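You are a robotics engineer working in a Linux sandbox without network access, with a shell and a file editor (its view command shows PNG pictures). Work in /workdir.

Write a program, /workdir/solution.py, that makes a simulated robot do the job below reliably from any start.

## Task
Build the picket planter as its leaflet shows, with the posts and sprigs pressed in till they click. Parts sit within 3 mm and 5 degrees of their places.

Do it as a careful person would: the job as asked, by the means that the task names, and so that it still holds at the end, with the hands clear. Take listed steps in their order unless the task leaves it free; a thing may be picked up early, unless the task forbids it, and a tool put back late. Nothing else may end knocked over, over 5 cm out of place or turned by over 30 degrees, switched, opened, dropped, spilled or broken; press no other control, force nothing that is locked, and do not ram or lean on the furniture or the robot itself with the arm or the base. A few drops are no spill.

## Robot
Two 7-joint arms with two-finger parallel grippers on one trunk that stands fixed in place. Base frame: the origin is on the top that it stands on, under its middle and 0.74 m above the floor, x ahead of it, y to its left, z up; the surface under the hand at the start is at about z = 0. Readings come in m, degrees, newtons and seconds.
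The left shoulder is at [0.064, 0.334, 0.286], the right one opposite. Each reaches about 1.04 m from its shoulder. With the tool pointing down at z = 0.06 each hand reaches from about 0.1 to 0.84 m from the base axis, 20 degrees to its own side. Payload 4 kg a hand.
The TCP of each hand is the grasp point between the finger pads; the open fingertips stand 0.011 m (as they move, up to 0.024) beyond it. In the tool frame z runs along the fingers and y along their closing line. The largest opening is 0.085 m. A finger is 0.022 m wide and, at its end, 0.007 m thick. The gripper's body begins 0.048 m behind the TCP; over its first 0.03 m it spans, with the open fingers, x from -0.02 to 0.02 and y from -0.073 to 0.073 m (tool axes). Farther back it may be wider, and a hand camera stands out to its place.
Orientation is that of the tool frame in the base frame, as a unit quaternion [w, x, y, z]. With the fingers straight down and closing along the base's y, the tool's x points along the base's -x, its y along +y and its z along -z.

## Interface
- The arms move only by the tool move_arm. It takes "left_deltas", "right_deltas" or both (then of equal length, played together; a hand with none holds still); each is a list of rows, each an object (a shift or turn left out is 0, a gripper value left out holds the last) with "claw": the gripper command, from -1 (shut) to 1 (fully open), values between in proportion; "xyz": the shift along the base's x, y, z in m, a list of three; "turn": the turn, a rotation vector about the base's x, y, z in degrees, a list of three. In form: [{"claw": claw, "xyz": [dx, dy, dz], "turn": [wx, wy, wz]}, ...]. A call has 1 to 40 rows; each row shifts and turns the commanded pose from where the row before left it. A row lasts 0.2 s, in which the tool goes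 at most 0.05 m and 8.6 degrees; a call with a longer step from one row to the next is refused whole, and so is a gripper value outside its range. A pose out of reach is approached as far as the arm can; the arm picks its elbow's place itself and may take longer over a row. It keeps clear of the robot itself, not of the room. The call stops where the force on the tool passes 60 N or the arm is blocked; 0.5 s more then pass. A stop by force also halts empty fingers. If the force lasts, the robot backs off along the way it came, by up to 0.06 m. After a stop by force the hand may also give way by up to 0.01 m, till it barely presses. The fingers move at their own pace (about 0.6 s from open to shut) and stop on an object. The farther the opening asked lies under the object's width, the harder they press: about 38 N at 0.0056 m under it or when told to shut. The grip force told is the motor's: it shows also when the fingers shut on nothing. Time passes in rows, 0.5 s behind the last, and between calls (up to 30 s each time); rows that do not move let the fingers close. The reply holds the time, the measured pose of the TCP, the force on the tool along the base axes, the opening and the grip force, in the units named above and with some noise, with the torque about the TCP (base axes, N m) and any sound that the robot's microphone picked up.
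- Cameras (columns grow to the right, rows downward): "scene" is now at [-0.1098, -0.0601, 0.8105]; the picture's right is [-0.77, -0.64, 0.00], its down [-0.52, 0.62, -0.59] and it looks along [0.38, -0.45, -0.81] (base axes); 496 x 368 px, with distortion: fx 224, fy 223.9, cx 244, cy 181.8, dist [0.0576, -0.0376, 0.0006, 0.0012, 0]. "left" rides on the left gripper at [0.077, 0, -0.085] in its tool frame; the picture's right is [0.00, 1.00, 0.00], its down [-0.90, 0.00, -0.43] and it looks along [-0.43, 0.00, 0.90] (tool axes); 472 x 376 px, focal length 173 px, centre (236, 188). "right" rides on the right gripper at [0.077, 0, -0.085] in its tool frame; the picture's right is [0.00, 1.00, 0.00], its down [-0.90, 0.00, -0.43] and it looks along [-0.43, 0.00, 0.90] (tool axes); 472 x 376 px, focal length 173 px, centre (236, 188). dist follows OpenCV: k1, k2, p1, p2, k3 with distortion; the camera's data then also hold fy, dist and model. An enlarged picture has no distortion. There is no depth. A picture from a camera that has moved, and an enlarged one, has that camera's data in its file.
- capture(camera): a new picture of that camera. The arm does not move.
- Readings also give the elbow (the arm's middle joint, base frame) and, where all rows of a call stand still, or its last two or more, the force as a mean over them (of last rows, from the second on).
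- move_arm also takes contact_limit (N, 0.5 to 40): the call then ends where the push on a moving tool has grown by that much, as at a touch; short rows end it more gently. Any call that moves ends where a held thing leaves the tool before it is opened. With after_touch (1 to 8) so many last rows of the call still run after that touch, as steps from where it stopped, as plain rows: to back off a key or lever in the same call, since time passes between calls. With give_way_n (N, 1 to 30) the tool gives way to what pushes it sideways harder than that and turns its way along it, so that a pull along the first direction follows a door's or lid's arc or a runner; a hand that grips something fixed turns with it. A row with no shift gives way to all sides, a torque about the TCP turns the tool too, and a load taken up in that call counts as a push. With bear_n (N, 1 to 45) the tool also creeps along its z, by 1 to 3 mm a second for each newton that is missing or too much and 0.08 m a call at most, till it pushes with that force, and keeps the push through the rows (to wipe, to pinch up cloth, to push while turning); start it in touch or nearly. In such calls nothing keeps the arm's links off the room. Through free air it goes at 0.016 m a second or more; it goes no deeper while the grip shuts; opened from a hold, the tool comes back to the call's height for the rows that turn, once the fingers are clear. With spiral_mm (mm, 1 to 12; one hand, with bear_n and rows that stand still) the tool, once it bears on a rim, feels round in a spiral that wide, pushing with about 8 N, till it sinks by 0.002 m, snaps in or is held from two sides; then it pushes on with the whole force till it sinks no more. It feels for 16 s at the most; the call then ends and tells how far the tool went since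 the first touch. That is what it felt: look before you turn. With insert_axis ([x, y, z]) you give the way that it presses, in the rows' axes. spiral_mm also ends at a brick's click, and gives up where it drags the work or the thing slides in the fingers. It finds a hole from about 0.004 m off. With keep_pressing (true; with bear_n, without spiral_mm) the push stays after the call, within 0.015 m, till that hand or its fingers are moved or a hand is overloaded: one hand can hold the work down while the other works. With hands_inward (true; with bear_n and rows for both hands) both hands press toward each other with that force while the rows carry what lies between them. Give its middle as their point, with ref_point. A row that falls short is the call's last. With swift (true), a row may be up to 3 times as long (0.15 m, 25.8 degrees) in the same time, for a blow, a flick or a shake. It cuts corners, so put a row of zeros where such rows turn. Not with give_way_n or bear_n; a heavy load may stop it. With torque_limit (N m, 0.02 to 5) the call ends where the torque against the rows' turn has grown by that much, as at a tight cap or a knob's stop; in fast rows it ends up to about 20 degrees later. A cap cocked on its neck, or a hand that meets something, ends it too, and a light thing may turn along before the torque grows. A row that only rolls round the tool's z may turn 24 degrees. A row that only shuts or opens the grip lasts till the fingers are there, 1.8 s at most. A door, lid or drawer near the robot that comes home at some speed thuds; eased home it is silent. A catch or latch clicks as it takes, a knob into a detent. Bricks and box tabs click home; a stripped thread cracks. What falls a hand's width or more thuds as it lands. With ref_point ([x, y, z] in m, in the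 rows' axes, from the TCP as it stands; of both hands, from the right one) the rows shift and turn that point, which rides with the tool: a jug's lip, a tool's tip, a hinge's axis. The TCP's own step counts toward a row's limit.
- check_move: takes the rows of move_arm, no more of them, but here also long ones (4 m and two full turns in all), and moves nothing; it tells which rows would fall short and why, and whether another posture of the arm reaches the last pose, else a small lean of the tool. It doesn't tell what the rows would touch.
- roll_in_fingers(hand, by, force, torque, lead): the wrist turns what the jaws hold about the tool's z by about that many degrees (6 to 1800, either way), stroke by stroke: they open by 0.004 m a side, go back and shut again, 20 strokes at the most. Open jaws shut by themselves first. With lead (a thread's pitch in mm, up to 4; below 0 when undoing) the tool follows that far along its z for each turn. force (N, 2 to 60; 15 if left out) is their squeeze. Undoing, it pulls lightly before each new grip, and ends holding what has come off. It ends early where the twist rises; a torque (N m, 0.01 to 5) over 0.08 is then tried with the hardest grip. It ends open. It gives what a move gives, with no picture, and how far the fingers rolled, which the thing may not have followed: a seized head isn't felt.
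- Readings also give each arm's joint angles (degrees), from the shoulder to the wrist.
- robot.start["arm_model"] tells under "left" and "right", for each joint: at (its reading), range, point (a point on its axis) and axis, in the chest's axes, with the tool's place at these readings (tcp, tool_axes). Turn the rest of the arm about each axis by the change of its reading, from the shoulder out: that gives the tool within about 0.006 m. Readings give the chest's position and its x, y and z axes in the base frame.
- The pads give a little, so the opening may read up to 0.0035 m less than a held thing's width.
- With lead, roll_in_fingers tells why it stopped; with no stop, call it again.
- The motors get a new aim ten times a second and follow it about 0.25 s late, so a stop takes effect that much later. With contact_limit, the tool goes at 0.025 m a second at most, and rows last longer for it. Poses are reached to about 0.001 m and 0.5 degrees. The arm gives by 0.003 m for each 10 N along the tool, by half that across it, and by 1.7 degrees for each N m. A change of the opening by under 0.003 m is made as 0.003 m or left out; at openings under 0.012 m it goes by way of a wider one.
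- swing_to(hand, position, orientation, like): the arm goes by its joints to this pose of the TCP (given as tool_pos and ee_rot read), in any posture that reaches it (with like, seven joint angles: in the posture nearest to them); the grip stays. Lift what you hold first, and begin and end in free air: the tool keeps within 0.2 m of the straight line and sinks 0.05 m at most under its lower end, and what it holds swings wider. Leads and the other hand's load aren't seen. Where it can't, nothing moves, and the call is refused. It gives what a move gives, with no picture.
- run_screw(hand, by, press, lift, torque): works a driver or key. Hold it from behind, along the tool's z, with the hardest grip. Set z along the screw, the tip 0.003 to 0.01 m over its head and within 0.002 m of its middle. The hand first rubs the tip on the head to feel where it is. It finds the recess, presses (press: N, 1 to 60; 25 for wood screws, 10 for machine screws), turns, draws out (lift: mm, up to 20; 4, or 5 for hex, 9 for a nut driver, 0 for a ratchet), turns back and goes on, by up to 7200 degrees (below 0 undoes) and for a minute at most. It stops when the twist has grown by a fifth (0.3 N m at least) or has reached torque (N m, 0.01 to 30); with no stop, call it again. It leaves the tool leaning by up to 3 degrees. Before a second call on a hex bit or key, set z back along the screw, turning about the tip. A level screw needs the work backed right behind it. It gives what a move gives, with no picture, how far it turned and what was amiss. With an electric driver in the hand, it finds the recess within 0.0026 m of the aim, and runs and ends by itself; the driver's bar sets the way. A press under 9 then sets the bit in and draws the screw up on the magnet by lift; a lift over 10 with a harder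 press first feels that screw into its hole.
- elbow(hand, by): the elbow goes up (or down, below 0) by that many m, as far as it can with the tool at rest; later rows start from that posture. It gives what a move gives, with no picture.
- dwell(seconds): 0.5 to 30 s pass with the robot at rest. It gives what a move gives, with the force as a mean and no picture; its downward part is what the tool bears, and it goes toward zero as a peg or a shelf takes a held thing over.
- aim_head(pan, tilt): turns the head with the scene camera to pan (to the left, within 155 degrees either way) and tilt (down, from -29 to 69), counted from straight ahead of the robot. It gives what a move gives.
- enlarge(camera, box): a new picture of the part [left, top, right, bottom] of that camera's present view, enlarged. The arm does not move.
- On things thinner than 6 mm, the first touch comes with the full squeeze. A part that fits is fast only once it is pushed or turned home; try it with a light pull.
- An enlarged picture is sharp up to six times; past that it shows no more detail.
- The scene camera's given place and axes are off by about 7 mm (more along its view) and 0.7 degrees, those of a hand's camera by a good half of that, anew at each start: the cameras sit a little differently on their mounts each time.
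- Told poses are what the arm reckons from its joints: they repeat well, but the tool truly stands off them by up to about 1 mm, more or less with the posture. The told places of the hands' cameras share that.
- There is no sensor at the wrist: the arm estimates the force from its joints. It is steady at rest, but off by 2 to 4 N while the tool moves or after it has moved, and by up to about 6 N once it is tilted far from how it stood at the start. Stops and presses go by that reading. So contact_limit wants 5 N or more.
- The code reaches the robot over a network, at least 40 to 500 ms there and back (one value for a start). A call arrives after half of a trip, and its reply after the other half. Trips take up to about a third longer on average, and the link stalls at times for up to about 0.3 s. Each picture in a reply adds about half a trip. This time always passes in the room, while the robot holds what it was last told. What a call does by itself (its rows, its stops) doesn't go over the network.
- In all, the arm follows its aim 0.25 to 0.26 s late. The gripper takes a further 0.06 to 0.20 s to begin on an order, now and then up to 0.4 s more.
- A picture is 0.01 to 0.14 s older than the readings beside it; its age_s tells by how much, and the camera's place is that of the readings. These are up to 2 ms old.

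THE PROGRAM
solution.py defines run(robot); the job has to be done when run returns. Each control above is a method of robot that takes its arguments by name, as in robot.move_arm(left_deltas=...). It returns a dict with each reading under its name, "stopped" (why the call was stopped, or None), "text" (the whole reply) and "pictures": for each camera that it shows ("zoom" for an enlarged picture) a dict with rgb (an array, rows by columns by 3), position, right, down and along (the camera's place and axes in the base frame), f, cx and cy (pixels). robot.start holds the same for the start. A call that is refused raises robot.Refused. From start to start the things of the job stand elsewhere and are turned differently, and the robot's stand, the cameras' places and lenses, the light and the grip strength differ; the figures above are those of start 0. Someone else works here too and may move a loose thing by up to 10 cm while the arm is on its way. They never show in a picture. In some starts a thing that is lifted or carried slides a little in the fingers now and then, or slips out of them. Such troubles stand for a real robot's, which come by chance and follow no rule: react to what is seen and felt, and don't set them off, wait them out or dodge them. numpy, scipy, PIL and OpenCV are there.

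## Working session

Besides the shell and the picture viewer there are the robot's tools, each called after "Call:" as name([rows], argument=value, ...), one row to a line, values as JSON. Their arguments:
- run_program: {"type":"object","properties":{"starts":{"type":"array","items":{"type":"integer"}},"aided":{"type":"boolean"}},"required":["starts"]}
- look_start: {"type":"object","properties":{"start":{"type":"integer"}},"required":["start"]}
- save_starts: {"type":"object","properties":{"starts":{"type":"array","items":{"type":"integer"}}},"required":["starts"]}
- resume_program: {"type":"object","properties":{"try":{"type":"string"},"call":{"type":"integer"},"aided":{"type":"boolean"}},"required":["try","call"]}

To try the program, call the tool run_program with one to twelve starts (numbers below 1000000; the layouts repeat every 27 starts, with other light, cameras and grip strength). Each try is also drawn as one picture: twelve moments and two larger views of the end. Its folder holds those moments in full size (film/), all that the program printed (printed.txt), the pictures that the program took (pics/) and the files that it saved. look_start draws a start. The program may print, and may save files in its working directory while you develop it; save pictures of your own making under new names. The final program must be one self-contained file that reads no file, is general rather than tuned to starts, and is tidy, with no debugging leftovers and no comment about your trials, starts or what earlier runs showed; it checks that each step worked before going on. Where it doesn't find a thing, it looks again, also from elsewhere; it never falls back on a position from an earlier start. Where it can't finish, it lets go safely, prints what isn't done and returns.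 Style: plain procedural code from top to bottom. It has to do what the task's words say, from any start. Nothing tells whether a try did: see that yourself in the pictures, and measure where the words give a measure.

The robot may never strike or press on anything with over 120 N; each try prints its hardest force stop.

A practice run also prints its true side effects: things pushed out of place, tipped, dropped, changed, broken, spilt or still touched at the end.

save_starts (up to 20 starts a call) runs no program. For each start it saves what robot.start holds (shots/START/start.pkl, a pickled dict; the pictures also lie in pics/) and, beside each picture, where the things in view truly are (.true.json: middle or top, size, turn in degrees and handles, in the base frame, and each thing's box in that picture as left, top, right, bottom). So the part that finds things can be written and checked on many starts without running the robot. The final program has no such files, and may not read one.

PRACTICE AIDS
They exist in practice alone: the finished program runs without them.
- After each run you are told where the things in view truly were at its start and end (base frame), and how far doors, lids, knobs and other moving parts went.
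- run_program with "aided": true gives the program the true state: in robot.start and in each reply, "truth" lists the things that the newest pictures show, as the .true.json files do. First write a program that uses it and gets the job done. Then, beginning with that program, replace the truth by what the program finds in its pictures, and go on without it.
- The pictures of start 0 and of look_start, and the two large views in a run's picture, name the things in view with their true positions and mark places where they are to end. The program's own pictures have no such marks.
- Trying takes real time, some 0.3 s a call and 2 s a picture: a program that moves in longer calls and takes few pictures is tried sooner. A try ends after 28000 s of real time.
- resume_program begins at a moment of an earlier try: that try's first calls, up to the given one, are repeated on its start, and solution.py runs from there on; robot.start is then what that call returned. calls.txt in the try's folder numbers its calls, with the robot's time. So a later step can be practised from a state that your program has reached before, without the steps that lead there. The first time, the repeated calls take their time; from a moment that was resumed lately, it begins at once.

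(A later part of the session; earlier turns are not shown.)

```bash
cd /workdir && cat parts/30_move.py parts/40_cam.py parts/42_colour.py
```

```text
# ---------------------------------------------------------------- moving

def command(job, control, **arguments):
    """Calls one of the robot's controls and keeps its readings."""
    reply = getattr(job["robot"], control)(**arguments)
    job["readings"].update({key: value for key, value in reply.items() if key.startswith(HANDS)})
    job["clicked"] |= "snap" in str(reply.get("heard"))
    if "left the tool" in str(reply.get("stopped")) and holding_hand(job):
        command(job, "dwell", seconds=1.5)
        raise Trouble("the part has left the fingers")
    return reply


def tool_pose(job, hand):
    w, x, y, z = job["readings"][hand + "_ee_rot"]
    return pose(job["readings"][hand + "_tool_pos"], Rotation.from_quat([x, y, z, w]).as_matrix())


def joint_angles(job, hand):
    return np.array(job["readings"][hand + "_joint angles"], float)


def opening(job, hand):
    return job["readings"][hand + "_opening"]


def force(job, hand):
    return np.array(job["readings"][hand + "_contact_force"])


def carried_balls(job, hand):
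    """The fingers and what they hold, roughly, in the tool frame."""
    balls = rough_finger_balls(opening(job, hand))
    held = job["held"][hand]
    return balls if held is None else np.vstack([balls, place_balls(held["grip"], MODELS[held["kind"]]["balls"])])


def other_arm(job, hand):
    other = OTHER[hand]
    return arm_solids(job["arms"][other], joint_angles(job, other), carried_balls(job, other))


def variety(job, count):
    """Chance costs that grow with each trouble, so that a step that failed is tried in another way."""
    return job["rng"].uniform(0, min(0.35 * job["troubles"], 1.2), count)


def swing_once(job, hand, joints):
    target = forward(job["arms"][hand], joints[None])[0][0]
    x, y, z, w = Rotation.from_matrix(target[:3, :3]).as_quat().tolist()
    reply = command(job, "swing_to", hand=hand, position=target[:3, 3].tolist(), orientation=[w, x, y, z], like=joints.tolist())
    job["aim"][hand] = tool_pose(job, hand) if reply["stopped"] else target
    if reply["stopped"]:
        raise Trouble(f"the {hand} arm was stopped on its way: {reply['stopped']}")


def is_plain_swing(arm, start, end):
    """Whether the robot takes this joint move as it is: the tool keeps near its line, and nothing sinks much on the way."""
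    tools, points, _ = forward(arm, np.linspace(start, end, 11))
    places, heights = tools[:, :3, 3], points[:, [3, 5], 2]
    first, last = places[0, 2], places[-1, 2]
    stray = np.linalg.norm(places - np.linspace(places[0], places[-1], 11), axis=1).max()
    sink = np.minimum(heights[0] - max(first - last, 0), last + 0.15) - heights
    return stray < 0.12 and places[:, 2].min() > min(first, last) - 0.03 and sink.max() < 0.04


def swing_straight(job, hand, goal):
    """A straight joint move, in as many pieces as the robot needs; tells whether the arm kept to it."""
    arm, line = job["arms"][hand], np.linspace(joint_angles(job, hand), goal, 25)[1:]
    longest = len(line)
    while len(line):
        start = joint_angles(job, hand)
        count = next((k for k in range(min(longest, len(line)), 1, -1) if is_plain_swing(arm, start, line[k - 1])), 1)
        try:
            swing_once(job, hand, line[count - 1])
        except job["robot"].Refused:
            if count == 1 or np.abs(line[count - 1] - start).max() < 10:
                return False
            longest = count // 2
            continue
        if np.abs(joint_angles(job, hand) - line[count - 1]).max() > 20:
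            return False
        line = line[count:]
    return True


def swing(job, hand, goals):
    """Takes the arm, on a clear way, to the first of these postures that it can get to."""
    arm, solids = job["arms"][hand], obstacles(job) + other_arm(job, hand)
    wall_room = arm["points"][3, 1] - ELBOW_RADIUS - (job["edge"] - WALL_GAP)
    for detour, margin in ((0, 0.025), (0, 0.015), (15, 0.02), (30, 0.015), (45, 0.01)):
        for goal in goals:
            start, balls = joint_angles(job, hand), carried_balls(job, hand)
            stops = [start, goal]
            if detour:
                stops.insert(1, roomy_posture(arm, (start + goal) / 2, detour, balls, solids, job["rng"]))
            ways = [find_way(arm, a, b, balls, solids, job["rng"], min(margin, wall_room - 0.005)) for a, b in zip(stops, stops[1:])]
            if None not in ways and all(swing_straight(job, hand, corner) for corner in itertools.chain(*ways)):
                return
    raise Trouble(f"the {hand} arm found no clear way")


def ranked_postures(job, hand, poses, solids=None):
    """Postures for going through the poses, the best and nearest first."""
    if solids is None:
        solids = obstacles(job) + other_arm(job, hand)
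    joints, merit = rate_postures(job["arms"][hand], poses, solids)
    order = np.argsort(np.abs(joints - joint_angles(job, hand)).sum(1) / 1500 - merit)
    return joints[order], merit[order]


def go_to(job, hand, poses, solids=None):
    """Swings to the first pose, in a posture that suits the poses after it."""
    joints, _ = ranked_postures(job, hand, poses, solids)
    swing(job, hand, joints[:5])


def glide(job, hand, target, step=0.03, **options):
    """Moves the tool straight to a pose. job["aim"] follows the pose that the arm is told to hold."""
    start = job["aim"][hand]
    shift, spin = target[:3, 3] - start[:3, 3], rotation_between(start[:3, :3], target[:3, :3])
    count = min(40, len(tool_line(start, target, step, 6)))
    reply = command(job, "move_arm", **{hand + "_deltas": [{"xyz": (shift / count).tolist(), "turn": (spin / count).tolist()}] * count}, **options)
    tool = tool_pose(job, hand)
    if reply["stopped"]:
        share = np.clip((tool[:3, 3] - start[:3, 3]) @ shift / max(shift @ shift, 1e-9), 0, 1)
        target = pose(start[:3, 3] + share * shift, turn(spin, share) @ start[:3, :3])
    short_by = np.linalg.norm(tool[:3, 3] - target[:3, 3]) - 0.0004 * np.linalg.norm(force(job, hand))
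    job["aim"][hand] = tool if short_by > 0.004 else target
    return reply


def travel(job, hand, target, step=0.03, **options):
    """Glides through free air, and checks that the tool got there."""
    reply = glide(job, hand, target, step, **options)
    if reply["stopped"] or job["aim"][hand] is not target:
        raise Trouble(f"the {hand} hand did not get through: {reply['stopped'] or 'out of reach'}")


def creep(job, hand, target):
    """A short move, reckoned from where the tool is measured to be; it makes up for the joints' friction."""
    job["aim"][hand] = tool_pose(job, hand)
    travel(job, hand, target)


def claw_for(width):
    return float(np.clip(2 * width / FULL_OPENING - 1, -1, 1))


def set_fingers(job, hand, width):
    return command(job, "move_arm", **{hand + "_deltas": [{"claw": claw_for(width)}]})


# ---------------------------------------------------------------- cameras
# A view is a picture with its camera: "frame" (x right, y down, z along; in the base frame), f, cx, cy and rgb.

PICTURE = np.array([472, 376])
HAND_F = 172.7
CAMERA_MOUNT = pose((0.077, 0, -0.085), turn(Y, -25.5) @ np.column_stack([Y, -X, Z]))


def camera_frame(job, hand, tool):
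    return tool @ CAMERA_MOUNT @ job["mount_error"][hand]


def make_view(job, camera, picture):
    rot = Rotation.from_matrix(np.column_stack([picture["right"], picture["down"], picture["along"]])).as_matrix()
    told = pose(picture["position"], rot)
    rgb, f, cx, cy = picture["rgb"], picture["f"], picture["cx"], picture["cy"]
    if "dist" in picture:
        lens, plain = (np.array([[f, 0, cx], [0, fy, cy], [0, 0, 1]]) for fy in (picture["fy"], f))
        rgb = cv2.undistort(rgb, lens, np.array(picture["dist"]), None, plain)
    view = {"camera": camera, "told": told, "frame": told @ job["mount_error"][camera], "rgb": rgb, "f": f, "cx": cx, "cy": cy}
    view["free_range"] = free_range(view, robot_balls(job))
    return view


def robot_balls(job):
    """The whole robot, for what it hides."""
    balls = [ball_row((0, 0, 0.06), (-0.14, 0, 0.78), 0.026, 30), ball_row((-0.06, 0, 0.035), (0.065, 0, 0.035), 0.04, 6)]
    for hand, arm in job["arms"].items():
        foot = arm["points"][0] * [1, 1, 0]
        balls += [ball_row(foot, foot + arm["points"][1, 2] * Z, 0.05, 12),
                  arm_balls(arm, joint_angles(job, hand)[None], finger_balls(opening(job, hand)) + [0, 0, 0, 0.001])[0]]
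    return np.vstack(balls)


def free_range(view, balls):
    """For every fourth pixel, how far the camera sees before one of the balls is in the way."""
    height, width = view["rgb"].shape[:2]
    rays = sight(view, np.dstack(np.meshgrid(np.arange(0, width, 4), np.arange(0, height, 4))) + 1.5)
    centres = balls[:, :3] - view["frame"][:3, 3]
    along = rays @ centres.T
    chord = balls[:, 3] ** 2 - (centres ** 2).sum(1) + along ** 2
    entry = along - np.sqrt(np.maximum(chord, 0))
    return np.where((chord > 0) & (entry > 0.012), entry, 9).min(-1).astype(np.float32)


def project(view, points):
    local = (np.asarray(points) - view["frame"][:3, 3]) @ view["frame"][:3, :3]
    return view["f"] * local[..., :2] / np.maximum(local[..., 2:], 1e-3) + [view["cx"], view["cy"]]


def sight(view, pixels):
    """Unit directions from the camera through the pixels."""
    flat = (np.asarray(pixels, float) - [view["cx"], view["cy"]]) / view["f"]
    return unit(np.concatenate([flat, np.ones(flat.shape[:-1] + (1,))], -1) @ view["frame"][:3, :3].T)


def in_picture(view, pixels, border=3):
    height, width = view["rgb"].shape[:2]
    return (np.abs(pixels[..., 0] - width / 2) < width / 2 - border - 1) & (np.abs(pixels[..., 1] - height / 2) < height / 2 - border - 1)


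def lookup(view, points):
    """The rows and columns of the points in a view, and which of them are in the picture and not behind the robot."""
    pixels = project(view, points)
    inside = in_picture(view, pixels, 1)
    columns, rows = np.moveaxis(np.where(inside[..., None], pixels + 0.5, 0).astype(int), -1, 0)
    away = points - view["frame"][:3, 3]
    return rows, columns, inside & (np.einsum("...i,...i", away, away) < view["free_range"][rows // 4, columns // 4] ** 2)


def at_height(view, pixels, height):
    rays, eye = sight(view, pixels), view["frame"][:3, 3]
    return eye + rays * ((height - eye[2]) / np.minimum(rays[..., 2], -1e-3))[..., None]


def enlarged(job, camera, low, high):
    bounds = [int(v) for v in (*np.floor(low), *np.ceil(high))]
    return make_view(job, camera, command(job, "enlarge", camera=camera, box=bounds)["pictures"]["zoom"])


def close_up(job, hand, points, border=0.012):
    """An enlarged picture from a hand's camera that holds these points."""
    wide = {"frame": camera_frame(job, hand, tool_pose(job, hand)), "f": HAND_F, "cx": PICTURE[0] / 2, "cy": PICTURE[1] / 2}
    pixels = np.clip(project(wide, points), 0, PICTURE)
    pad = HAND_F * border / np.linalg.norm(np.mean(points, 0) - wide["frame"][:3, 3])
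    size = PICTURE * np.clip(((np.ptp(pixels, axis=0) + 2 * pad) / PICTURE).max(), 1 / 6, 0.99)
    low = np.clip((pixels.min(0) + pixels.max(0) - size) / 2, 0, PICTURE - size)
    return enlarged(job, hand, low, low + size)


def sample(image, pixels, outside=0):
    """Values of an image at (sub)pixel places."""
    flat = np.clip(np.asarray(pixels, np.float32).reshape(-1, 2), -9, 9999)
    grid = np.zeros((len(flat) // 1000 + 1, 1000, 2), np.float32)
    grid.reshape(-1, 2)[:len(flat)] = flat
    values = cv2.remap(image, grid, None, cv2.INTER_LINEAR, borderValue=(outside,) * 4)
    return values.reshape(-1, *image.shape[2:])[:len(flat)].reshape(*np.shape(pixels)[:-1], *image.shape[2:])


def tints(rgb, blur=0.8):
    """Red over green, green over blue (both as logarithms) and brightness."""
    red, green, blue = np.moveaxis(np.log(cv2.GaussianBlur(rgb.astype(np.float32), (0, 0), blur) + 6), -1, 0)
    return red - green, green - blue, (red + green + blue) / 3


def aiming_tool(job, hand, eye, target, top, row=-16):
    """The tool pose that puts the hand's camera at eye, with the target that many degrees from the picture's middle."""
    camera = pose(eye, axes_along(target - eye, top) @ np.column_stack([Y, -X, Z]) @ turn(X, row))
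    return camera @ inverse(camera_frame(job, hand, np.eye(4)))


def in_plain_sight(eye, points, solids):
    """Whether no solid lies between the eye and each of the points."""
    points = np.atleast_2d(points)
    path = eye + np.linspace(0.12, 0.93, 22)[:, None, None] * (points - eye)
    return gaps(np.concatenate([path, np.zeros(path.shape[:-1] + (1,))], -1), solids, 0.001).min(0) > 0


def outlooks(job, hand, points, distance, unlike=(), slant=0, toward=(), avoid=()):
    """Postures from which the hand's camera sees the points, best first.

    The view is wanted at about `slant` degrees from the vertical, or else from one of the directions `toward`,
    well apart from the views in `unlike`, and with the arm clear of the further solids in `avoid`."""
    arm, target = job["arms"][hand], np.mean(points, 0)
    blinds = other_arm(job, hand) + column(arm) + POLE
    solids = obstacles(job) + other_arm(job, hand) + list(avoid)
    own_balls = np.vstack([WRIST_BALLS, carried_balls(job, hand)])
    choices = []
    for tilt, around in [(0, 0)] + [(t, a + t) for t in (13, 26, 39, 52, 65) for a in range(0, 360, 45 if t < 20 else 30)]:
        way = turn(Z, around) @ turn(Y, tilt) @ Z
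        if any(angle_between(way, view["frame"][:3, 3] - target) < 22 for view in unlike):
            continue
        amiss = min((angle_between(way, wish) for wish in toward), default=abs(tilt - slant))
        if amiss > 50:
            continue
        for stretch in (1, 1.25, 1.6):
            eye = target + stretch * distance * way
            hidden = 1 - in_plain_sight(eye, points, blinds).mean()
            for top in range(0, 360, 45):
                choices.append((amiss / 45 + 0.8 * (stretch - 1) + 4 * hidden, eye, turn(Z, top) @ X))
    tools = np.array([aiming_tool(job, hand, eye, target, top) for _, eye, top in choices])
    costs = np.array([cost for cost, _, _ in choices]) + 2 * variety(job, len(choices))
    now = tool_pose(job, hand)
    costs += np.degrees(Rotation.from_matrix(tools[:, :3, :3] @ now[:3, :3].T).magnitude()) / 600
    for view in unlike:
        if view["camera"] == hand:
            costs += 0.5 * np.maximum(0, tools[:, :3, 1] @ view["frame"][:3, 0]) ** 2
    clear = gaps(place_balls(tools, own_balls), solids + column(arm)).min(1) > 0.02
    found = []
    for k in np.flatnonzero(clear)[np.argsort(costs[clear])]:
        if len(found) >= 4 and costs[k] - 0.9 > sorted(cost for cost, _ in found)[0] or len(found) >= 25:
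            break
        joints, merit = ranked_postures(job, hand, [tools[k]], solids)
        for q, worth in zip(joints[:2], merit):
            links = arm_solids(arm, q, np.empty((0, 4)))[2:4]
            hidden = 1 - in_plain_sight(choices[k][1], points, links).mean()
            found.append((costs[k] - worth + 4 * hidden + np.abs(q - joint_angles(job, hand)).sum() / 1500, q))
    return sorted(found, key=lambda choice: choice[0])


def look_at(job, hand, points, distance, **wishes):
    """Brings a hand's camera to where it sees the points, and takes an enlarged picture of them."""
    swing(job, hand, [joints for _, joints in outlooks(job, hand, points, distance, **wishes)[:5]])
    return close_up(job, hand, points)


def patch(centre, radius, height=0.0):
    """Points that outline a round patch, for aiming a camera."""
    ring = [np.add(centre, radius * turn(Z, a) @ X) for a in range(0, 360, 45)]
    return np.array(ring + [np.add(centre, height * Z), np.subtract(centre, height * Z)])



# ---------------------------------------------------------------- finding things by colour
# Samples are rows of x, y, z (in a thing's own frame), colour and weight.

LEAF, FRUIT, WHITE, STEM, FOAM, WOOD, NO_STEM, NO_WHITE, HOLLOW = range(9)
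WOOD_TINT = (0.23, 0.34)


def ramp(values, start, end):
    return np.clip((values - start) / (end - start), 0, 1)


def colour_masks(view):
    """For each colour, how much each pixel is like it. The table's wood tells the camera's colour cast."""
    if "colours" not in view:
        red, green, bright = tints(view["rgb"], 0.7)
        wood = is_wood(view["rgb"])
        if wood.mean() > 0.1:
            red = red - np.clip(np.median(red[wood]) - WOOD_TINT[0], -0.1, 0.1)
            green = green - np.clip(np.median(green[wood]) - WOOD_TINT[1], -0.1, 0.1)
        stem = ramp(red, 0.13, 0.06) * ramp(red, -0.16, -0.1) * ramp(green, 0.1, 0.19)
        white = ramp(np.abs(red + 0.01), 0.12, 0.08) * ramp(np.abs(green), 0.22, 0.14) * ramp(bright, 3.7, 4.1)
        view["colours"] = np.float32([
            ramp(green - red, 0.6, 0.9) * ramp(red, -0.12, -0.22),
            ramp(red, 0.36, 0.48) * ramp(red + green, 0.9, 1.2),
            white,
            stem,
            ramp(red, -0.08, -0.13) * ramp(green, 0.03, 0.1) * ramp(green - red, 0.9, 0.65),
            ramp(red, 0.06, 0.13) * ramp(red, 0.48, 0.38) * ramp(green, 0.06, 0.16),
            1 - stem,
            1 - white,
            ramp(cv2.GaussianBlur(bright, (0, 0), 7) - bright, 0.3, 0.7)])
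    return view["colours"]


def colour_votes(views, points, colours):
    """How well the points show their colours, as a mean over the views that see them; 0.3 where none does."""
    total, count = 0.09, 0.3
    for view in views:
        rows, columns, seen = lookup(view, points)
        total, count = total + seen * colour_masks(view)[colours, rows, columns], count + seen
    return total / count


def samples_of(colour, weight, points):
    return np.column_stack([points, np.full(len(points), colour), np.full(len(points), weight / len(points))])


def colour_scores(views, frames, samples):
    points = samples[:, :3] @ np.swapaxes(frames[..., :3, :3], -1, -2) + frames[..., None, :3, 3]
    return colour_votes(views, points, samples[:, 3].astype(int)) @ samples[:, 4] / samples[:, 4].sum()


def varied(basis, frame, steps):
    """The frame, moved by rows of shifts (m) and turns (rad) in the basis's axes."""
    moves = np.tile(np.eye(4), (len(steps), 1, 1))
    moves[:, :3, 3], moves[:, :3, :3] = steps[:, :3], Rotation.from_rotvec(steps[:, 3:]).as_matrix()
    return basis @ moves @ inverse(basis) @ frame


def in_steps(spread):
    """Three shifts (mm) and three turns (degrees) as metres and radians."""
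    return np.maximum(np.multiply(spread, [1e-3] * 3 + [np.pi / 180] * 3), 1e-6)


def climb(score, frame, spread, pivot=(0, 0, 0), tries=250):
    """The frame with the best score near the given one, by ever finer random trials, and that score."""
    rng = np.random.default_rng(2)
    for shrink in (1, 0.7, 0.45, 0.3, 0.2, 0.12):
        steps = np.vstack([np.zeros(6), rng.uniform(-1, 1, (tries, 6)) * in_steps(spread) * shrink])
        frames = varied(frame @ pose(pivot), frame, steps)
        scores = score(frames)
        frame = frames[scores.argmax()]
    return frame, scores.max()


def peaks(grid, values, least, apart, count):
    """The places of the highest values on a grid, at some distance from each other."""
    places, values = grid[values > least], values[values > least]
    found = []
    while len(values) and len(found) < count:
        found.append(places[values.argmax()])
        far = np.linalg.norm(places - found[-1], axis=1) > apart
        places, values = places[far], values[far]
    return found
```

```bash
cd /workdir && cat parts/44_fit.py parts/46_shapes.py parts/50_room.py
```

```text
# ---------------------------------------------------------------- fitting shapes to pictures
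# A shape has convex "pieces" (plane equations), sharp "edges" (points with their directions) and "turned" profiles.

DIRECTIONS = 8
GOOD_FIT = 0.33


def planes_of(corners):
    equations = ConvexHull(corners).equations
    return equations[np.unique(equations.round(6), axis=0, return_index=True)[1]]


def corners_of(low, high):
    return np.array(list(itertools.product(*zip(low, high))))


def line_points(start, end, spacing=0.001):
    count = max(1, int(np.linalg.norm(np.subtract(end, start)) / spacing))
    shares = (np.arange(count)[:, None] + 0.5) / count
    return np.hstack([start + shares * np.subtract(end, start), np.tile(unit(np.subtract(end, start)), (count, 1))])


def circle_points(centre, radius, count=24):
    angles = np.arange(count) * 2 * np.pi / count
    out = np.column_stack([np.cos(angles), np.sin(angles), 0 * angles])
    return np.hstack([centre + radius * out, np.cross(Z, out)])


def depth_in(points, pieces):
    """How deep the points lie in the nearest piece; below zero outside all of them."""
    return np.max([-(points @ planes[:, :3].T + planes[:, 3]).max(-1) for planes in pieces], 0)


def faceted_shape(corner_sets, marks=()):
    """A shape made of convex pieces, with the creases of their union and any further marks as its edges."""
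    pieces, edges = [planes_of(corners) for corners in corner_sets], []
    for corners, planes in zip(corner_sets, pieces):
        on_plane = np.abs(corners @ planes[:, :3].T + planes[:, 3]) < 1e-6
        for a, b in itertools.combinations(range(len(corners)), 2):
            if (on_plane[a] & on_plane[b]).sum() >= 2:
                edges.append(line_points(corners[a], corners[b]))
    edges = np.vstack(edges)
    across = unit(np.cross(edges[:, 3:], [0.31, 0.53, 0.79]))
    angles = np.arange(16)[:, None, None] * np.pi / 8
    around = edges[:, :3] + 2e-4 * (np.cos(angles) * across + np.sin(angles) * np.cross(edges[:, 3:], across))
    filled = (depth_in(around, pieces) > -1e-7).sum(0)
    return {"pieces": pieces, "edges": np.vstack([edges[(filled != 8) & (filled < 16)], *marks]), "turned": []}


def limb_points(profile, eye):
    """Where a turned surface (rows of radius and height) ends against its background, as seen from the eye."""
    angles = np.arange(72)[:, None] * np.pi / 36
    slope = unit(np.gradient(profile, axis=0))
    flat = np.ones_like(angles)
    points = np.stack([profile[:, 0] * np.cos(angles), profile[:, 0] * np.sin(angles), profile[:, 1] * flat], -1)
    normals = np.stack([slope[:, 1] * np.cos(angles), slope[:, 1] * np.sin(angles), -slope[:, 0] * flat], -1)
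    skin = np.concatenate([points, normals, ((points - eye) * normals).sum(-1, keepdims=True)], -1)
    limbs = []
    for a, b in ((skin, np.roll(skin, 1, 0)), (skin[:, 1:], skin[:, :-1])):
        crossing = a[..., 6] * b[..., 6] < 0
        a, b = a[crossing], b[crossing]
        limbs.append(a + (b - a) * (a[:, 6] / (a[:, 6] - b[:, 6]))[:, None])
    limbs = np.vstack(limbs)
    return np.hstack([limbs[:, :3], unit(np.cross(limbs[:, 3:6], limbs[:, :3] - eye))])


def hidden_by(points, eye, pieces):
    """Whether any of the convex pieces lies between the points and the eye."""
    hidden = np.zeros(len(points), bool)
    for planes in pieces:
        height, rate = points @ planes[:, :3].T + planes[:, 3] + 1e-4, (eye - points) @ planes[:, :3].T
        crossing = -height / np.where(np.abs(rate) < 1e-12, 1e-12, rate)
        enter, leave = np.where(rate < 0, crossing, 0).max(1), np.where(rate >= 0, crossing, 1).min(1)
        hidden |= np.maximum(enter, 0) < np.minimum(leave, 1)
    return hidden


def placed_pieces(frame, pieces):
    return [planes @ inverse(frame) for planes in pieces]


def visible_edges(shape, frame, view, hiders=(), spacing=4):
    """The shape's edge points (in its own frame) that the view shows, thinned out evenly."""
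    eye = carry(inverse(frame), view["frame"][:3, 3])
    edges = np.vstack([shape["edges"]] + [limb_points(profile, eye) for profile in shape["turned"]])
    edges = edges[np.abs((unit(edges[:, :3] - eye) * edges[:, 3:]).sum(1)) < 0.985]
    edges = edges[lookup(view, carry(frame, edges[:, :3]))[2]]
    edges = edges[~hidden_by(edges[:, :3], eye, shape["pieces"])]
    edges = edges[~hidden_by(carry(frame, edges[:, :3]), view["frame"][:3, 3], list(hiders) + view.get("hiders", []))]
    pixels, normals = edge_pixels(view, frame, edges)
    cells = np.column_stack([pixels // spacing, direction_bins(normals) // 2])
    return edges[np.unique(cells, axis=0, return_index=True)[1]]


def edge_pixels(view, frames, edges):
    """Pixel places and normals of edge points, for one frame or a stack of them."""
    seen = inverse(view["frame"]) @ frames
    rot = np.swapaxes(seen[..., :3, :3], -1, -2)
    points, ways = edges[:, :3] @ rot + seen[..., None, :3, 3], edges[:, 3:] @ rot
    flat = points[..., :2] / np.maximum(points[..., 2:], 1e-3)
    along = unit(ways[..., :2] - flat * ways[..., 2:])
    return view["f"] * flat + [view["cx"], view["cy"]], along[..., ::-1] * [1, -1]


def direction_bins(normals):
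    return np.round(np.arctan2(normals[..., 1], normals[..., 0]) * DIRECTIONS / np.pi).astype(int) % DIRECTIONS


def find_edges(view):
    """Adds to a view its colour slopes and, for each direction, the distance to the nearest edge that runs so."""
    if "slopes" in view:
        return
    image = cv2.GaussianBlur(np.sqrt(view["rgb"].astype(np.float32) + 8) * 20, (0, 0), 1.0)
    gx, gy = cv2.Sobel(image, -1, 1, 0, scale=1 / 8), cv2.Sobel(image, -1, 0, 1, scale=1 / 8)
    tensor = cv2.GaussianBlur(np.dstack([(gx * gx).mean(2), (gx * gy).mean(2), (gy * gy).mean(2)]), (0, 0), 0.6)
    xx, xy, yy = np.moveaxis(tensor, -1, 0)
    strength, angle = np.sqrt(np.hypot(xx - yy, 2 * xy)), 0.5 * np.arctan2(2 * xy, xx - yy)
    pixels = np.dstack(np.meshgrid(np.arange(image.shape[1]), np.arange(image.shape[0])))
    normals = np.dstack([np.cos(angle), np.sin(angle)])
    view["faint"] = max(1.6, 3.0 * float(np.median(strength)))
    crest = strength > np.maximum(np.maximum(sample(strength, pixels + normals), sample(strength, pixels - normals)), view["faint"])
    view["slopes"], view["edge_distance"] = (gx, gy), np.stack([
        cv2.distanceTransform(np.uint8(~(crest & (np.abs(np.sin(angle - k * np.pi / DIRECTIONS)) < 0.3))), cv2.DIST_L2, 3)
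        for k in range(DIRECTIONS)])


def edge_scores(view, frames, edges, slack):
    """For each frame, how many of the edge points lie within about `slack` (m) of a like edge in the picture."""
    pixels, normals = edge_pixels(view, frames, edges)
    inside = in_picture(view, pixels, 0)
    columns, rows = np.moveaxis(np.where(inside[..., None], pixels + 0.5, 0).astype(int), -1, 0)
    distance = view["edge_distance"][direction_bins(normals), rows, columns]
    depth = np.linalg.norm(carry(frames[0], edges[:, :3].mean(0)) - view["frame"][:3, 3])
    return np.where(inside, np.exp(-0.5 * (distance / max(0.9, slack * view["f"] / depth)) ** 2), 0.2).sum(-1)


def match_edges(view, frame, edges, reach):
    """Looks across each edge for its like in the picture: gives the pixels, the normals and which were found."""
    pixels, normals = edge_pixels(view, frame, edges)
    steps = np.arange(-np.ceil(reach) - 1, np.ceil(reach) + 2)
    spots = pixels[:, None, None] + steps[:, None, None] * normals[:, None, None] \
        + np.array([-1.5, 0, 1.5])[:, None] * (normals[:, ::-1] * [1, -1])[:, None, None]
    gx, gy = (sample(slope, spots).mean(2) for slope in view["slopes"])
    across = np.sqrt(((gx * normals[:, :1, None] + gy * normals[:, 1:, None]) ** 2).mean(-1))
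    total = np.sqrt((gx ** 2 + gy ** 2).mean(-1))
    before, here, after = across[:, :-2], across[:, 1:-1], across[:, 2:]
    crest = (here > before) & (here >= after) & (here > 0.8 * view["faint"]) & (here > 0.88 * total[:, 1:-1])
    offsets = steps[1:-1] + 0.5 * (before - after) / np.minimum(before + after - 2 * here, -1e-6)
    worth = crest * np.sqrt(np.minimum(here, 12)) * np.exp(-(np.where(crest, offsets, 0) / reach) ** 2)
    best = np.arange(len(edges)), worth.argmax(1)
    found = worth[best] > 0
    return pixels + np.where(found, offsets[best], 0)[:, None] * normals, normals, found


def polish(shape, frame, views, spread, basis, step, hiders):
    """Pulls the shape's edges onto the pictures' edges; gives the step from the frame and the share of edges that fit."""
    for reach in (4, 3, 2, 1.5, 1.5):
        frames = varied(basis, frame, step + np.vstack([np.zeros(6), 1e-5 * np.eye(6)]))
        if reach in (4, 2):
            edge_sets = [visible_edges(shape, frames[0], view, hiders) for view in views]
        rows, misses, total = [np.empty((0, 6))], [np.empty(0)], sum(len(edges) for edges in edge_sets)
        for view, edges in zip(views, edge_sets):
            if len(edges):
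                targets, normals, found = match_edges(view, frames[0], edges, reach)
                miss = ((edge_pixels(view, frames, edges)[0] - targets) * normals).sum(-1)[:, found]
                rows.append((miss[1:] - miss[0]).T / 1e-5)
                misses.append(miss[0])
        rows, misses = np.vstack(rows) * spread, np.concatenate(misses)
        change = np.zeros(6)
        for _ in range(4):
            weighted = rows.T * (0.15 / (1 + ((misses + rows @ change) / (0.3 * reach)) ** 2))
            change = -np.linalg.solve(weighted @ rows + 3 * np.eye(6), weighted @ misses + 3 * step / spread)
        step = step + change * spread
    return step, (np.abs(misses + rows @ change) < 1.0).sum() / max(total, 30)


def fit_shape(shape, frame, views, spread, basis=None, hiders=(), tries=1500):
    """The pose near `frame` at which the shape best fits the views, and the share of its edges that fit there.

    `spread` bounds the search: three shifts (mm) and three turns (degrees) in the basis, by default the frame itself."""
    basis = frame if basis is None else basis
    spread = in_steps(spread)
    rng = np.random.default_rng(1)
    for view in views:
        find_edges(view)
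    seen = [(view, visible_edges(shape, frame, view, hiders, 7)) for view in views]
    seen = [(view, edges[rng.permutation(len(edges))[:160]]) for view, edges in seen if len(edges)]
    if not seen:
        return frame, 0.0
    points = carry(inverse(basis) @ frame, np.vstack([edges[:, :3] for _, edges in seen]))
    scale = spread * [1, 1, 1, *(np.linalg.norm(np.cross(axis, points), axis=1).mean() for axis in (X, Y, Z))]
    slack = max(scale.max() / 6, 0.0006)
    steps = np.vstack([np.zeros(6), rng.uniform(-1, 1, (tries, 6)) * spread])
    for shrink, kept in ((1, 40), (0.6, 20), (0.35, 10), (0.2, 4)):
        frames = varied(basis, frame, steps)
        order = np.argsort(-sum(edge_scores(view, frames, edges, slack * shrink) for view, edges in seen))
        best = []
        for k in order[:30 * kept]:
            if len(best) < kept and all(np.abs((steps[k] - other) / spread * scale).max() > max(slack * shrink, 0.001) for other in best):
                best.append(steps[k])
        jitter = np.minimum(slack * shrink / scale, 0.4) * spread
        steps = np.vstack([best, np.repeat(best, 700 // len(best), 0) + rng.normal(size=(700 // len(best) * len(best), 6)) * jitter])
        steps = np.clip(steps, -1.2 * spread, 1.2 * spread)
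    step, share = max((polish(shape, frame, views, spread, basis, step, hiders) for step in best), key=lambda fit: fit[1])
    return varied(basis, frame, step[None])[0], share



# ---------------------------------------------------------------- the kit
# Each part's frame has its origin at the foot and z along its length; the base's x runs through two ring holes.

PLATE_TOP, FOAM_TOP, CORNER, RING = 0.0185, 0.052, 0.072, 0.054
HOLES = [np.zeros(3)] + [RING * turn(Z, a) @ X for a in range(0, 360, 60)]
POST_PEG, SPRIG_PEG = 0.014, 0.021
SPRIG_LEAVES = {"tall": 0.107, "blossom": 0.079, "short": 0.069}
HEAD = 0.076
SPRIG_GIVE = 0.0014


def square(half, z, x=0.0, y=0.0):
    return np.array([(x + a * half, y + b * half, z) for a, b in ((-1, -1), (1, -1), (1, 1), (-1, 1))])


def outline(corners):
    return np.vstack([line_points(a, b) for a, b in zip(corners, np.roll(corners, 1, 0))])


def base_shape():
    marks = [circle_points(hole + FOAM_TOP * Z, 0.00465) for hole in HOLES]
    marks += [outline(square(0.005, PLATE_TOP, x, y)) for x, y, _ in square(CORNER, 0)]
    foam = np.vstack([square(0.0619, 0.0202), square(0.0619, FOAM_TOP - 0.0007), square(0.0612, FOAM_TOP)])
    return faceted_shape([corners_of((-0.084, -0.084, 0.0012), (0.084, 0.084, PLATE_TOP)), foam], marks)


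def post_shape():
    rib = np.vstack([corners_of((0.0031, 0.0031, POST_PEG), (0.009, 0.009, 0.0932)), square(0.00177, 0.0972, 0.00723, 0.00723)])
    core = np.vstack([square(0.00455, POST_PEG), square(0.00455, 0.0971), [[0, 0, 0.1042]]])
    peg = np.vstack([square(0.0035, 0), square(0.005, 0.0015), square(0.005, POST_PEG)])
    return faceted_shape([core, peg] + [rib @ turn(Z, a) for a in range(0, 360, 90)])


def panel_shape():
    pieces = [corners_of((-length, -thickness, low), (length, thickness, high))
              for low, high in ((0.003, 0.0204), (0.051, 0.0685)) for length, thickness in ((0.062, 0.004), (0.0665, 0.0023))]
    for x in (-0.04, 0, 0.04):
        pieces.append(np.vstack([corners_of((x - 0.0125, -0.0023, 0), (x + 0.0125, 0.0023, 0.0865)),
                                 [[x, -0.0023, 0.098], [x, 0.0023, 0.098]]]))
    return faceted_shape(pieces)


def drum(rows, sides=10):
    return np.vstack([circle_points(z * Z, radius, sides)[:, :3] for radius, z in rows])


def profile_through(corners):
    return [line_points((*a, 0), (*b, 0), 0.0006)[:, :2] for a, b in zip(corners, corners[1:]) if a[1] != b[1]]


def dome(radius, height, middle, lowest):
    angles = np.radians(np.arange(lowest, 90, 3))
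    return np.column_stack([radius * np.cos(angles), middle + height * np.sin(angles)])


def bell_rim(height):
    angles = np.radians(np.arange(0, 360, 3))
    radii = 0.01456 + 0.00275 * np.cos(5 * angles)
    points = np.column_stack([radii * np.cos(angles), radii * np.sin(angles), np.full(len(angles), height)])
    return np.hstack([points, unit(np.roll(points, -1, 0) - np.roll(points, 1, 0))])


def sprig_shape(kind):
    leaves, head = SPRIG_LEAVES[kind], SPRIG_LEAVES[kind] + HEAD
    stem = [(0.0011, 0), (0.0026, 0.003), (0.0026, SPRIG_PEG), (0.0068, SPRIG_PEG), (0.0068, 0.0255), (0.0032, 0.0305), (0.0028, leaves)]
    edges = [circle_points(z * Z, radius, 36) for radius, z in (stem[0], stem[3])]
    solid = [stem[:3], stem[3:6], stem[5:], [(0.003, leaves), (0.017, leaves + 0.022), (0.021, leaves + 0.055)]]
    if kind == "blossom":
        cup = [(0.0046, head - 0.0125), (0.0082, head - 0.009), (0.0104, head - 0.004)]
        crown = [np.vstack(profile_through(cup)), dome(0.0089, 0.0061, head + 0.0031, -9)]
        edges.append(bell_rim(head + 0.0102))
        solid += [cup + [(0.0105, head + 0.002)], [(0.013, head + 0.001), (0.013, head + 0.002)]]
    else:
        crown = [dome(0.0158, 0.014, head, -78)]
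        solid.append(crown[0][::4])
    return {"pieces": [planes_of(drum(np.multiply(rows, [0.92, 1]))) for rows in solid], "edges": np.vstack(edges),
            "turned": profile_through(stem) + crown}


def along_z(heights, radius=0.0):
    """Points on the z axis at these heights, or four around it at each."""
    return np.array([turn(Z, a) @ [radius, 0, z] for z in heights for a in range(0, 360 if radius else 1, 90)])


def sprig_model(kind):
    leaves, head = SPRIG_LEAVES[kind], SPRIG_LEAVES[kind] + HEAD
    samples = [samples_of(STEM, 1.2, along_z(np.linspace(0.004, leaves - 0.005, 12))),
               samples_of(STEM, 0.3, along_z([0.024], 0.0035)), samples_of(NO_STEM, 0.15, along_z([-0.007, -0.012])),
               samples_of(LEAF, 0.6, along_z(leaves + np.array([0.01, 0.02, 0.03]))),
               samples_of(LEAF, 0.6, along_z(leaves + np.array([0.028, 0.043]), 0.011)),
               samples_of(WHITE if kind == "blossom" else FRUIT, 1.2, np.vstack([along_z([head + 0.002], 0.009), along_z([head + 0.008])]))]
    balls = [ball_row(0.004 * Z, leaves * Z, 0.0045, 11), ball_row(0.024 * Z, 0.024 * Z, 0.007, 1)] \
        + [ball_row((leaves + z) * Z, (leaves + z) * Z, r, 1) for z, r in ((0.014, 0.012), (0.031, 0.02), (0.047, 0.024), (HEAD, 0.016))]
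    balls = np.vstack(balls)
    solids = [rod(0.002 * Z, leaves * Z, 0.003)] + [box(pose(b[:3]), (0, 0, 0), b[3]) for b in balls[-5:]]
    return {"shape": sprig_shape(kind), "samples": np.vstack(samples), "balls": balls, "solids": solids,
            "turns": range(0, 360, 15), "middle": (leaves + 0.035) * Z, "top": head + (0.01 if kind == "blossom" else 0.014)}


def post_model():
    return {"shape": post_shape(), "samples": samples_of(WHITE, 1, along_z(np.linspace(0.03, 0.095, 5), 0.004)),
            "balls": np.vstack([ball_row(0.024 * Z, 0.092 * Z, 0.0115, 7), ball_row(0.005 * Z, 0.01 * Z, 0.005, 2)]),
            "solids": [slab((-0.009, -0.009, POST_PEG), (0.009, 0.009, 0.1)), rod(0.005 * Z, 0.1 * Z, 0.004)],
            "turns": range(0, 360, 90), "middle": 0.055 * Z, "top": 0.1042,
            "lying": np.vstack([samples_of(WHITE, 1, along_z(np.linspace(0.006, 0.094, 12))),
                                samples_of(NO_WHITE, 0.7, [(x, 0, z) for x in (-0.018, 0.018) for z in (0.02, 0.05, 0.08)]
                                           + [(0, 0, -0.008), (0, 0, 0.11), (-0.011, 0, 0.004), (0.011, 0, 0.004)])])}


def panel_model():
    spots = [(x, 0, z) for x in (-0.04, 0, 0.04) for z in (0.035, 0.06, 0.08, 0.092)] + [(x, 0, 0.06) for x in (-0.06, -0.02, 0.02, 0.06)]
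    balls = [ball_row((-0.06, 0, z), (0.06, 0, z), 0.007, 7) for z in (0.007, 0.033, 0.061)] + [ball_row((-0.042, 0, 0.088), (0.042, 0, 0.088), 0.009, 5)]
    return {"shape": panel_shape(), "samples": samples_of(WHITE, 1, spots), "balls": np.vstack(balls),
            "solids": [slab((-0.0665, -0.004, 0), (0.0665, 0.004, 0.0685)), slab((-0.0525, -0.0023, 0), (0.0525, 0.0023, 0.095))],
            "turns": (0, 180), "middle": 0.05 * Z, "top": 0.098,
            "lying": np.vstack([samples_of(WHITE, 1, spots + [(x, 0, 0.012) for x in np.linspace(-0.06, 0.06, 7)]),
                                samples_of(NO_WHITE, 0.7, [(x, 0, z) for x in (-0.061, -0.02, 0.02, 0.061) for z in (0.036, 0.078, 0.092)]
                                           + [(x, 0, -0.007) for x in (-0.04, 0, 0.04)])])}


def base_model():
    foam = np.vstack([square(half, FOAM_TOP) @ turn(Z, a) for half, a in ((0.018, 0), (0.056, 0), (0.022, 45))])
    rim = np.vstack([outline(square(0.079, PLATE_TOP))[::26, :3]])
    return {"shape": base_shape(), "samples": np.vstack([samples_of(FOAM, 1, foam), samples_of(WHITE, 1, rim)]),
            "solids": [slab((-0.084, -0.084, 0), (0.084, 0.084, PLATE_TOP)), slab((-0.062, -0.062, 0), (0.062, 0.062, FOAM_TOP))]}


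def rack_model():
    board = [(x, y, 0.004) for x in (-0.078, -0.025, 0.025, 0.075, 0.12) for y in (-0.076, 0.076)]
    return {"shape": faceted_shape([corners_of((-0.125, -0.082, 0), (0.125, 0.082, 0.004)), corners_of((-0.125, -0.082, 0), (-0.085, 0.082, 0.02))]),
            "samples": samples_of(WOOD, 3, board + [(x, 0, 0.004) for x in (-0.025, 0.025, 0.075)]),
            "solids": [slab((-0.125, -0.082, 0), (0.125, 0.082, 0.004)), slab((-0.125, -0.082, 0), (-0.085, 0.082, 0.02))]
            + [slab((x - 0.014, -0.06, 0), (x + 0.014, 0.06, 0.018)) for x in (-0.05, 0, 0.05, 0.1)]}


def holder_model():
    holes = np.array([(0.035 * k, 0.035 - 0.07 * (k % 2), 0.028) for k in range(-3, 4)])
    low, high = (-0.125, -0.06, 0), (0.125, 0.06, 0.028)
    return {"shape": faceted_shape([corners_of(low, high)], [circle_points(hole, 0.0042) for hole in holes]), "solids": [slab(low, high)],
            "samples": np.vstack([samples_of(HOLLOW, 1, holes), samples_of(WOOD, 0.4, holes * [1, -1, 1])])}


def leaflet_model():
    face = [(z * 0.36, y, z) for z in (0.004, 0.012) for y in np.linspace(-0.2, 0.2, 9)]
    sides = [(z * 0.36, y, z) for z in (0.01, 0.03, 0.05) for y in (-0.205, 0.205)]
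    table = [(x, y, 0) for x in (-0.004, -0.015) for y in np.linspace(-0.2, 0.2, 9)] + [(0.01, y, 0) for y in (-0.23, -0.216, 0.216, 0.23)]
    return {"samples": np.vstack([samples_of(WHITE, 1, face + sides), samples_of(WOOD, 1, table)]),
            "solids": [box(turned(Y, 19) @ pose((0.05, 0, 0.155)), (0.052, 0.215, 0.16)), slab((0.1, -0.215, 0), (0.3, 0.215, 0.29))]}


SLOTS = [("post", pose((-0.105, y, 0.006))) for y in (-0.063, -0.021, 0.021, 0.063)] \
    + [("panel", pose((x, 0, 0.004), turn(Z, 90))) for x in (-0.05, 0, 0.05, 0.1)]
PLACES = [("post", pose(corner)) for corner in square(CORNER, PLATE_TOP - POST_PEG)] \
    + [("panel", turned(Z, a) @ pose((0, CORNER, PLATE_TOP))) for a in range(0, 360, 90)] \
    + [(kind, pose(HOLES[k] + (FOAM_TOP - SPRIG_PEG) * Z)) for kind, holes in (("tall", [0]), ("blossom", [1, 4]), ("short", [2, 3, 5, 6])) for k in holes]
MODELS = {"base": base_model(), "rack": rack_model(), "holder": holder_model(), "leaflet": leaflet_model(),
          "post": post_model(), "panel": panel_model(), **{kind: sprig_model(kind) for kind in SPRIG_LEAVES}}

# ---------------------------------------------------------------- the room

POLE = [rod((0.0, 0, 0.06), (-0.14, 0, 0.78), 0.028), rod((-0.125, -0.02, 0.81), (-0.125, -0.02, 0.81), 0.11),
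        slab((-0.08, -0.03, 0), (0.088, 0.03, 0.068)), rod((0, 0, 0), (0, 0, 0.01), 0.048)]
WALL_GAP = 0.012
PARKED = {"left": np.array([0.0, -28, 0, 75, 0, 85, 100]), "right": np.array([0.0, -28, 0, 75, 0, 85, -100])}


def table_grid(xs, ys, height=0.0):
    return np.stack([*np.meshgrid(xs, ys, indexing="ij"), np.full((len(xs), len(ys)), height)], -1)


def is_wood(rgb):
    red, green, _ = tints(rgb)
    return (red > 0.11) & (red < 0.6) & (green > 0.17) & (red + green > 0.38)


def table_edge(view):
    """The y of the table's right edge, beside which the wall stands."""
    xs, ys = np.arange(-0.1, 0.72, 0.005), np.arange(0.0, -1.3, -0.005)
    wood = ndimage.binary_opening(is_wood(sample(view["rgb"], project(view, table_grid(xs, ys)))), np.ones((3, 3)))
    columns = np.flatnonzero(wood.sum(0) > 8)
    return ys[columns.max()] if len(columns) > 30 else None


def obstacles(job, spared=None, give=0.0):
    """The table, then everything else but the arms, what they hold and the spared part. Lying sprigs count as thinner by `give`."""
    solids = [slab((-1, -2, -1), (2, 2, 0)), slab((-2, -3, -1), (2, job["edge"] - WALL_GAP, 2)), slab((job["far"] + WALL_GAP, -2, -1), (2, 2, 2))] + POLE
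    if job["leaflet"] is None:
        return solids + [slab((-0.1, -2, 0), (2, 2, 0.225)), slab((0.57, -2, 0), (2, 2, 0.3))]
    solids += [slab((0.05, job["border"], 0), (2, 2, 0.11)), slab((0.05, job["border"] + 0.12, 0), (2, 2, 0.18)),
               box(pose((0.52, job["leaflet"][1, 3] + 1.3, 0), turn(Y, 19)) @ pose((0.1, 0, 0.16)), (0.1, 1, 0.2))]
    for name in ("base", "rack", "holder", "leaflet"):
        if job[name] is not None:
            solids += placed_solids(job[name], MODELS[name]["solids"])
    for part in job["loose"] + built_parts(job):
        if part is not spared:
            soft = give * (part["kind"] in SPRIG_LEAVES and not is_upright(part))
            solids += [(frame, half, radius - soft) for frame, half, radius in part_solids(part)]
    return solids


def keep_out(job):
    """The room that the finished planter takes."""
    return box(job["base"], (0.095, 0.095, 0.25))


def built_parts(job):
    return [{"kind": PLACES[k][0], "frame": job["base"] @ PLACES[k][1]} for k in job["built"]]


def park(job, hand):
    if np.abs(joint_angles(job, hand) - PARKED[hand])[:6].max() > 5:
        swing(job, hand, [np.append(PARKED[hand][:6], np.clip(joint_angles(job, hand)[6], -150, 150))])



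def joined_shape(name, parts):
    """A thing with the parts that stand in it (kinds and frames in its own frame) as one shape."""
    pieces, edges = list(MODELS[name]["shape"]["pieces"]), [MODELS[name]["shape"]["edges"]]
    for kind, frame in parts:
        shape = MODELS[kind]["shape"]
        pieces += placed_pieces(frame, shape["pieces"])
        if kind not in SPRIG_LEAVES:
            edges.append(np.hstack([carry(frame, shape["edges"][:, :3]), shape["edges"][:, 3:] @ frame[:3, :3].T]))
    return {"pieces": pieces, "edges": np.vstack(edges), "turned": []}


def planter_shape(job):
    return joined_shape("base", [PLACES[place] for place in job["built"]])
```

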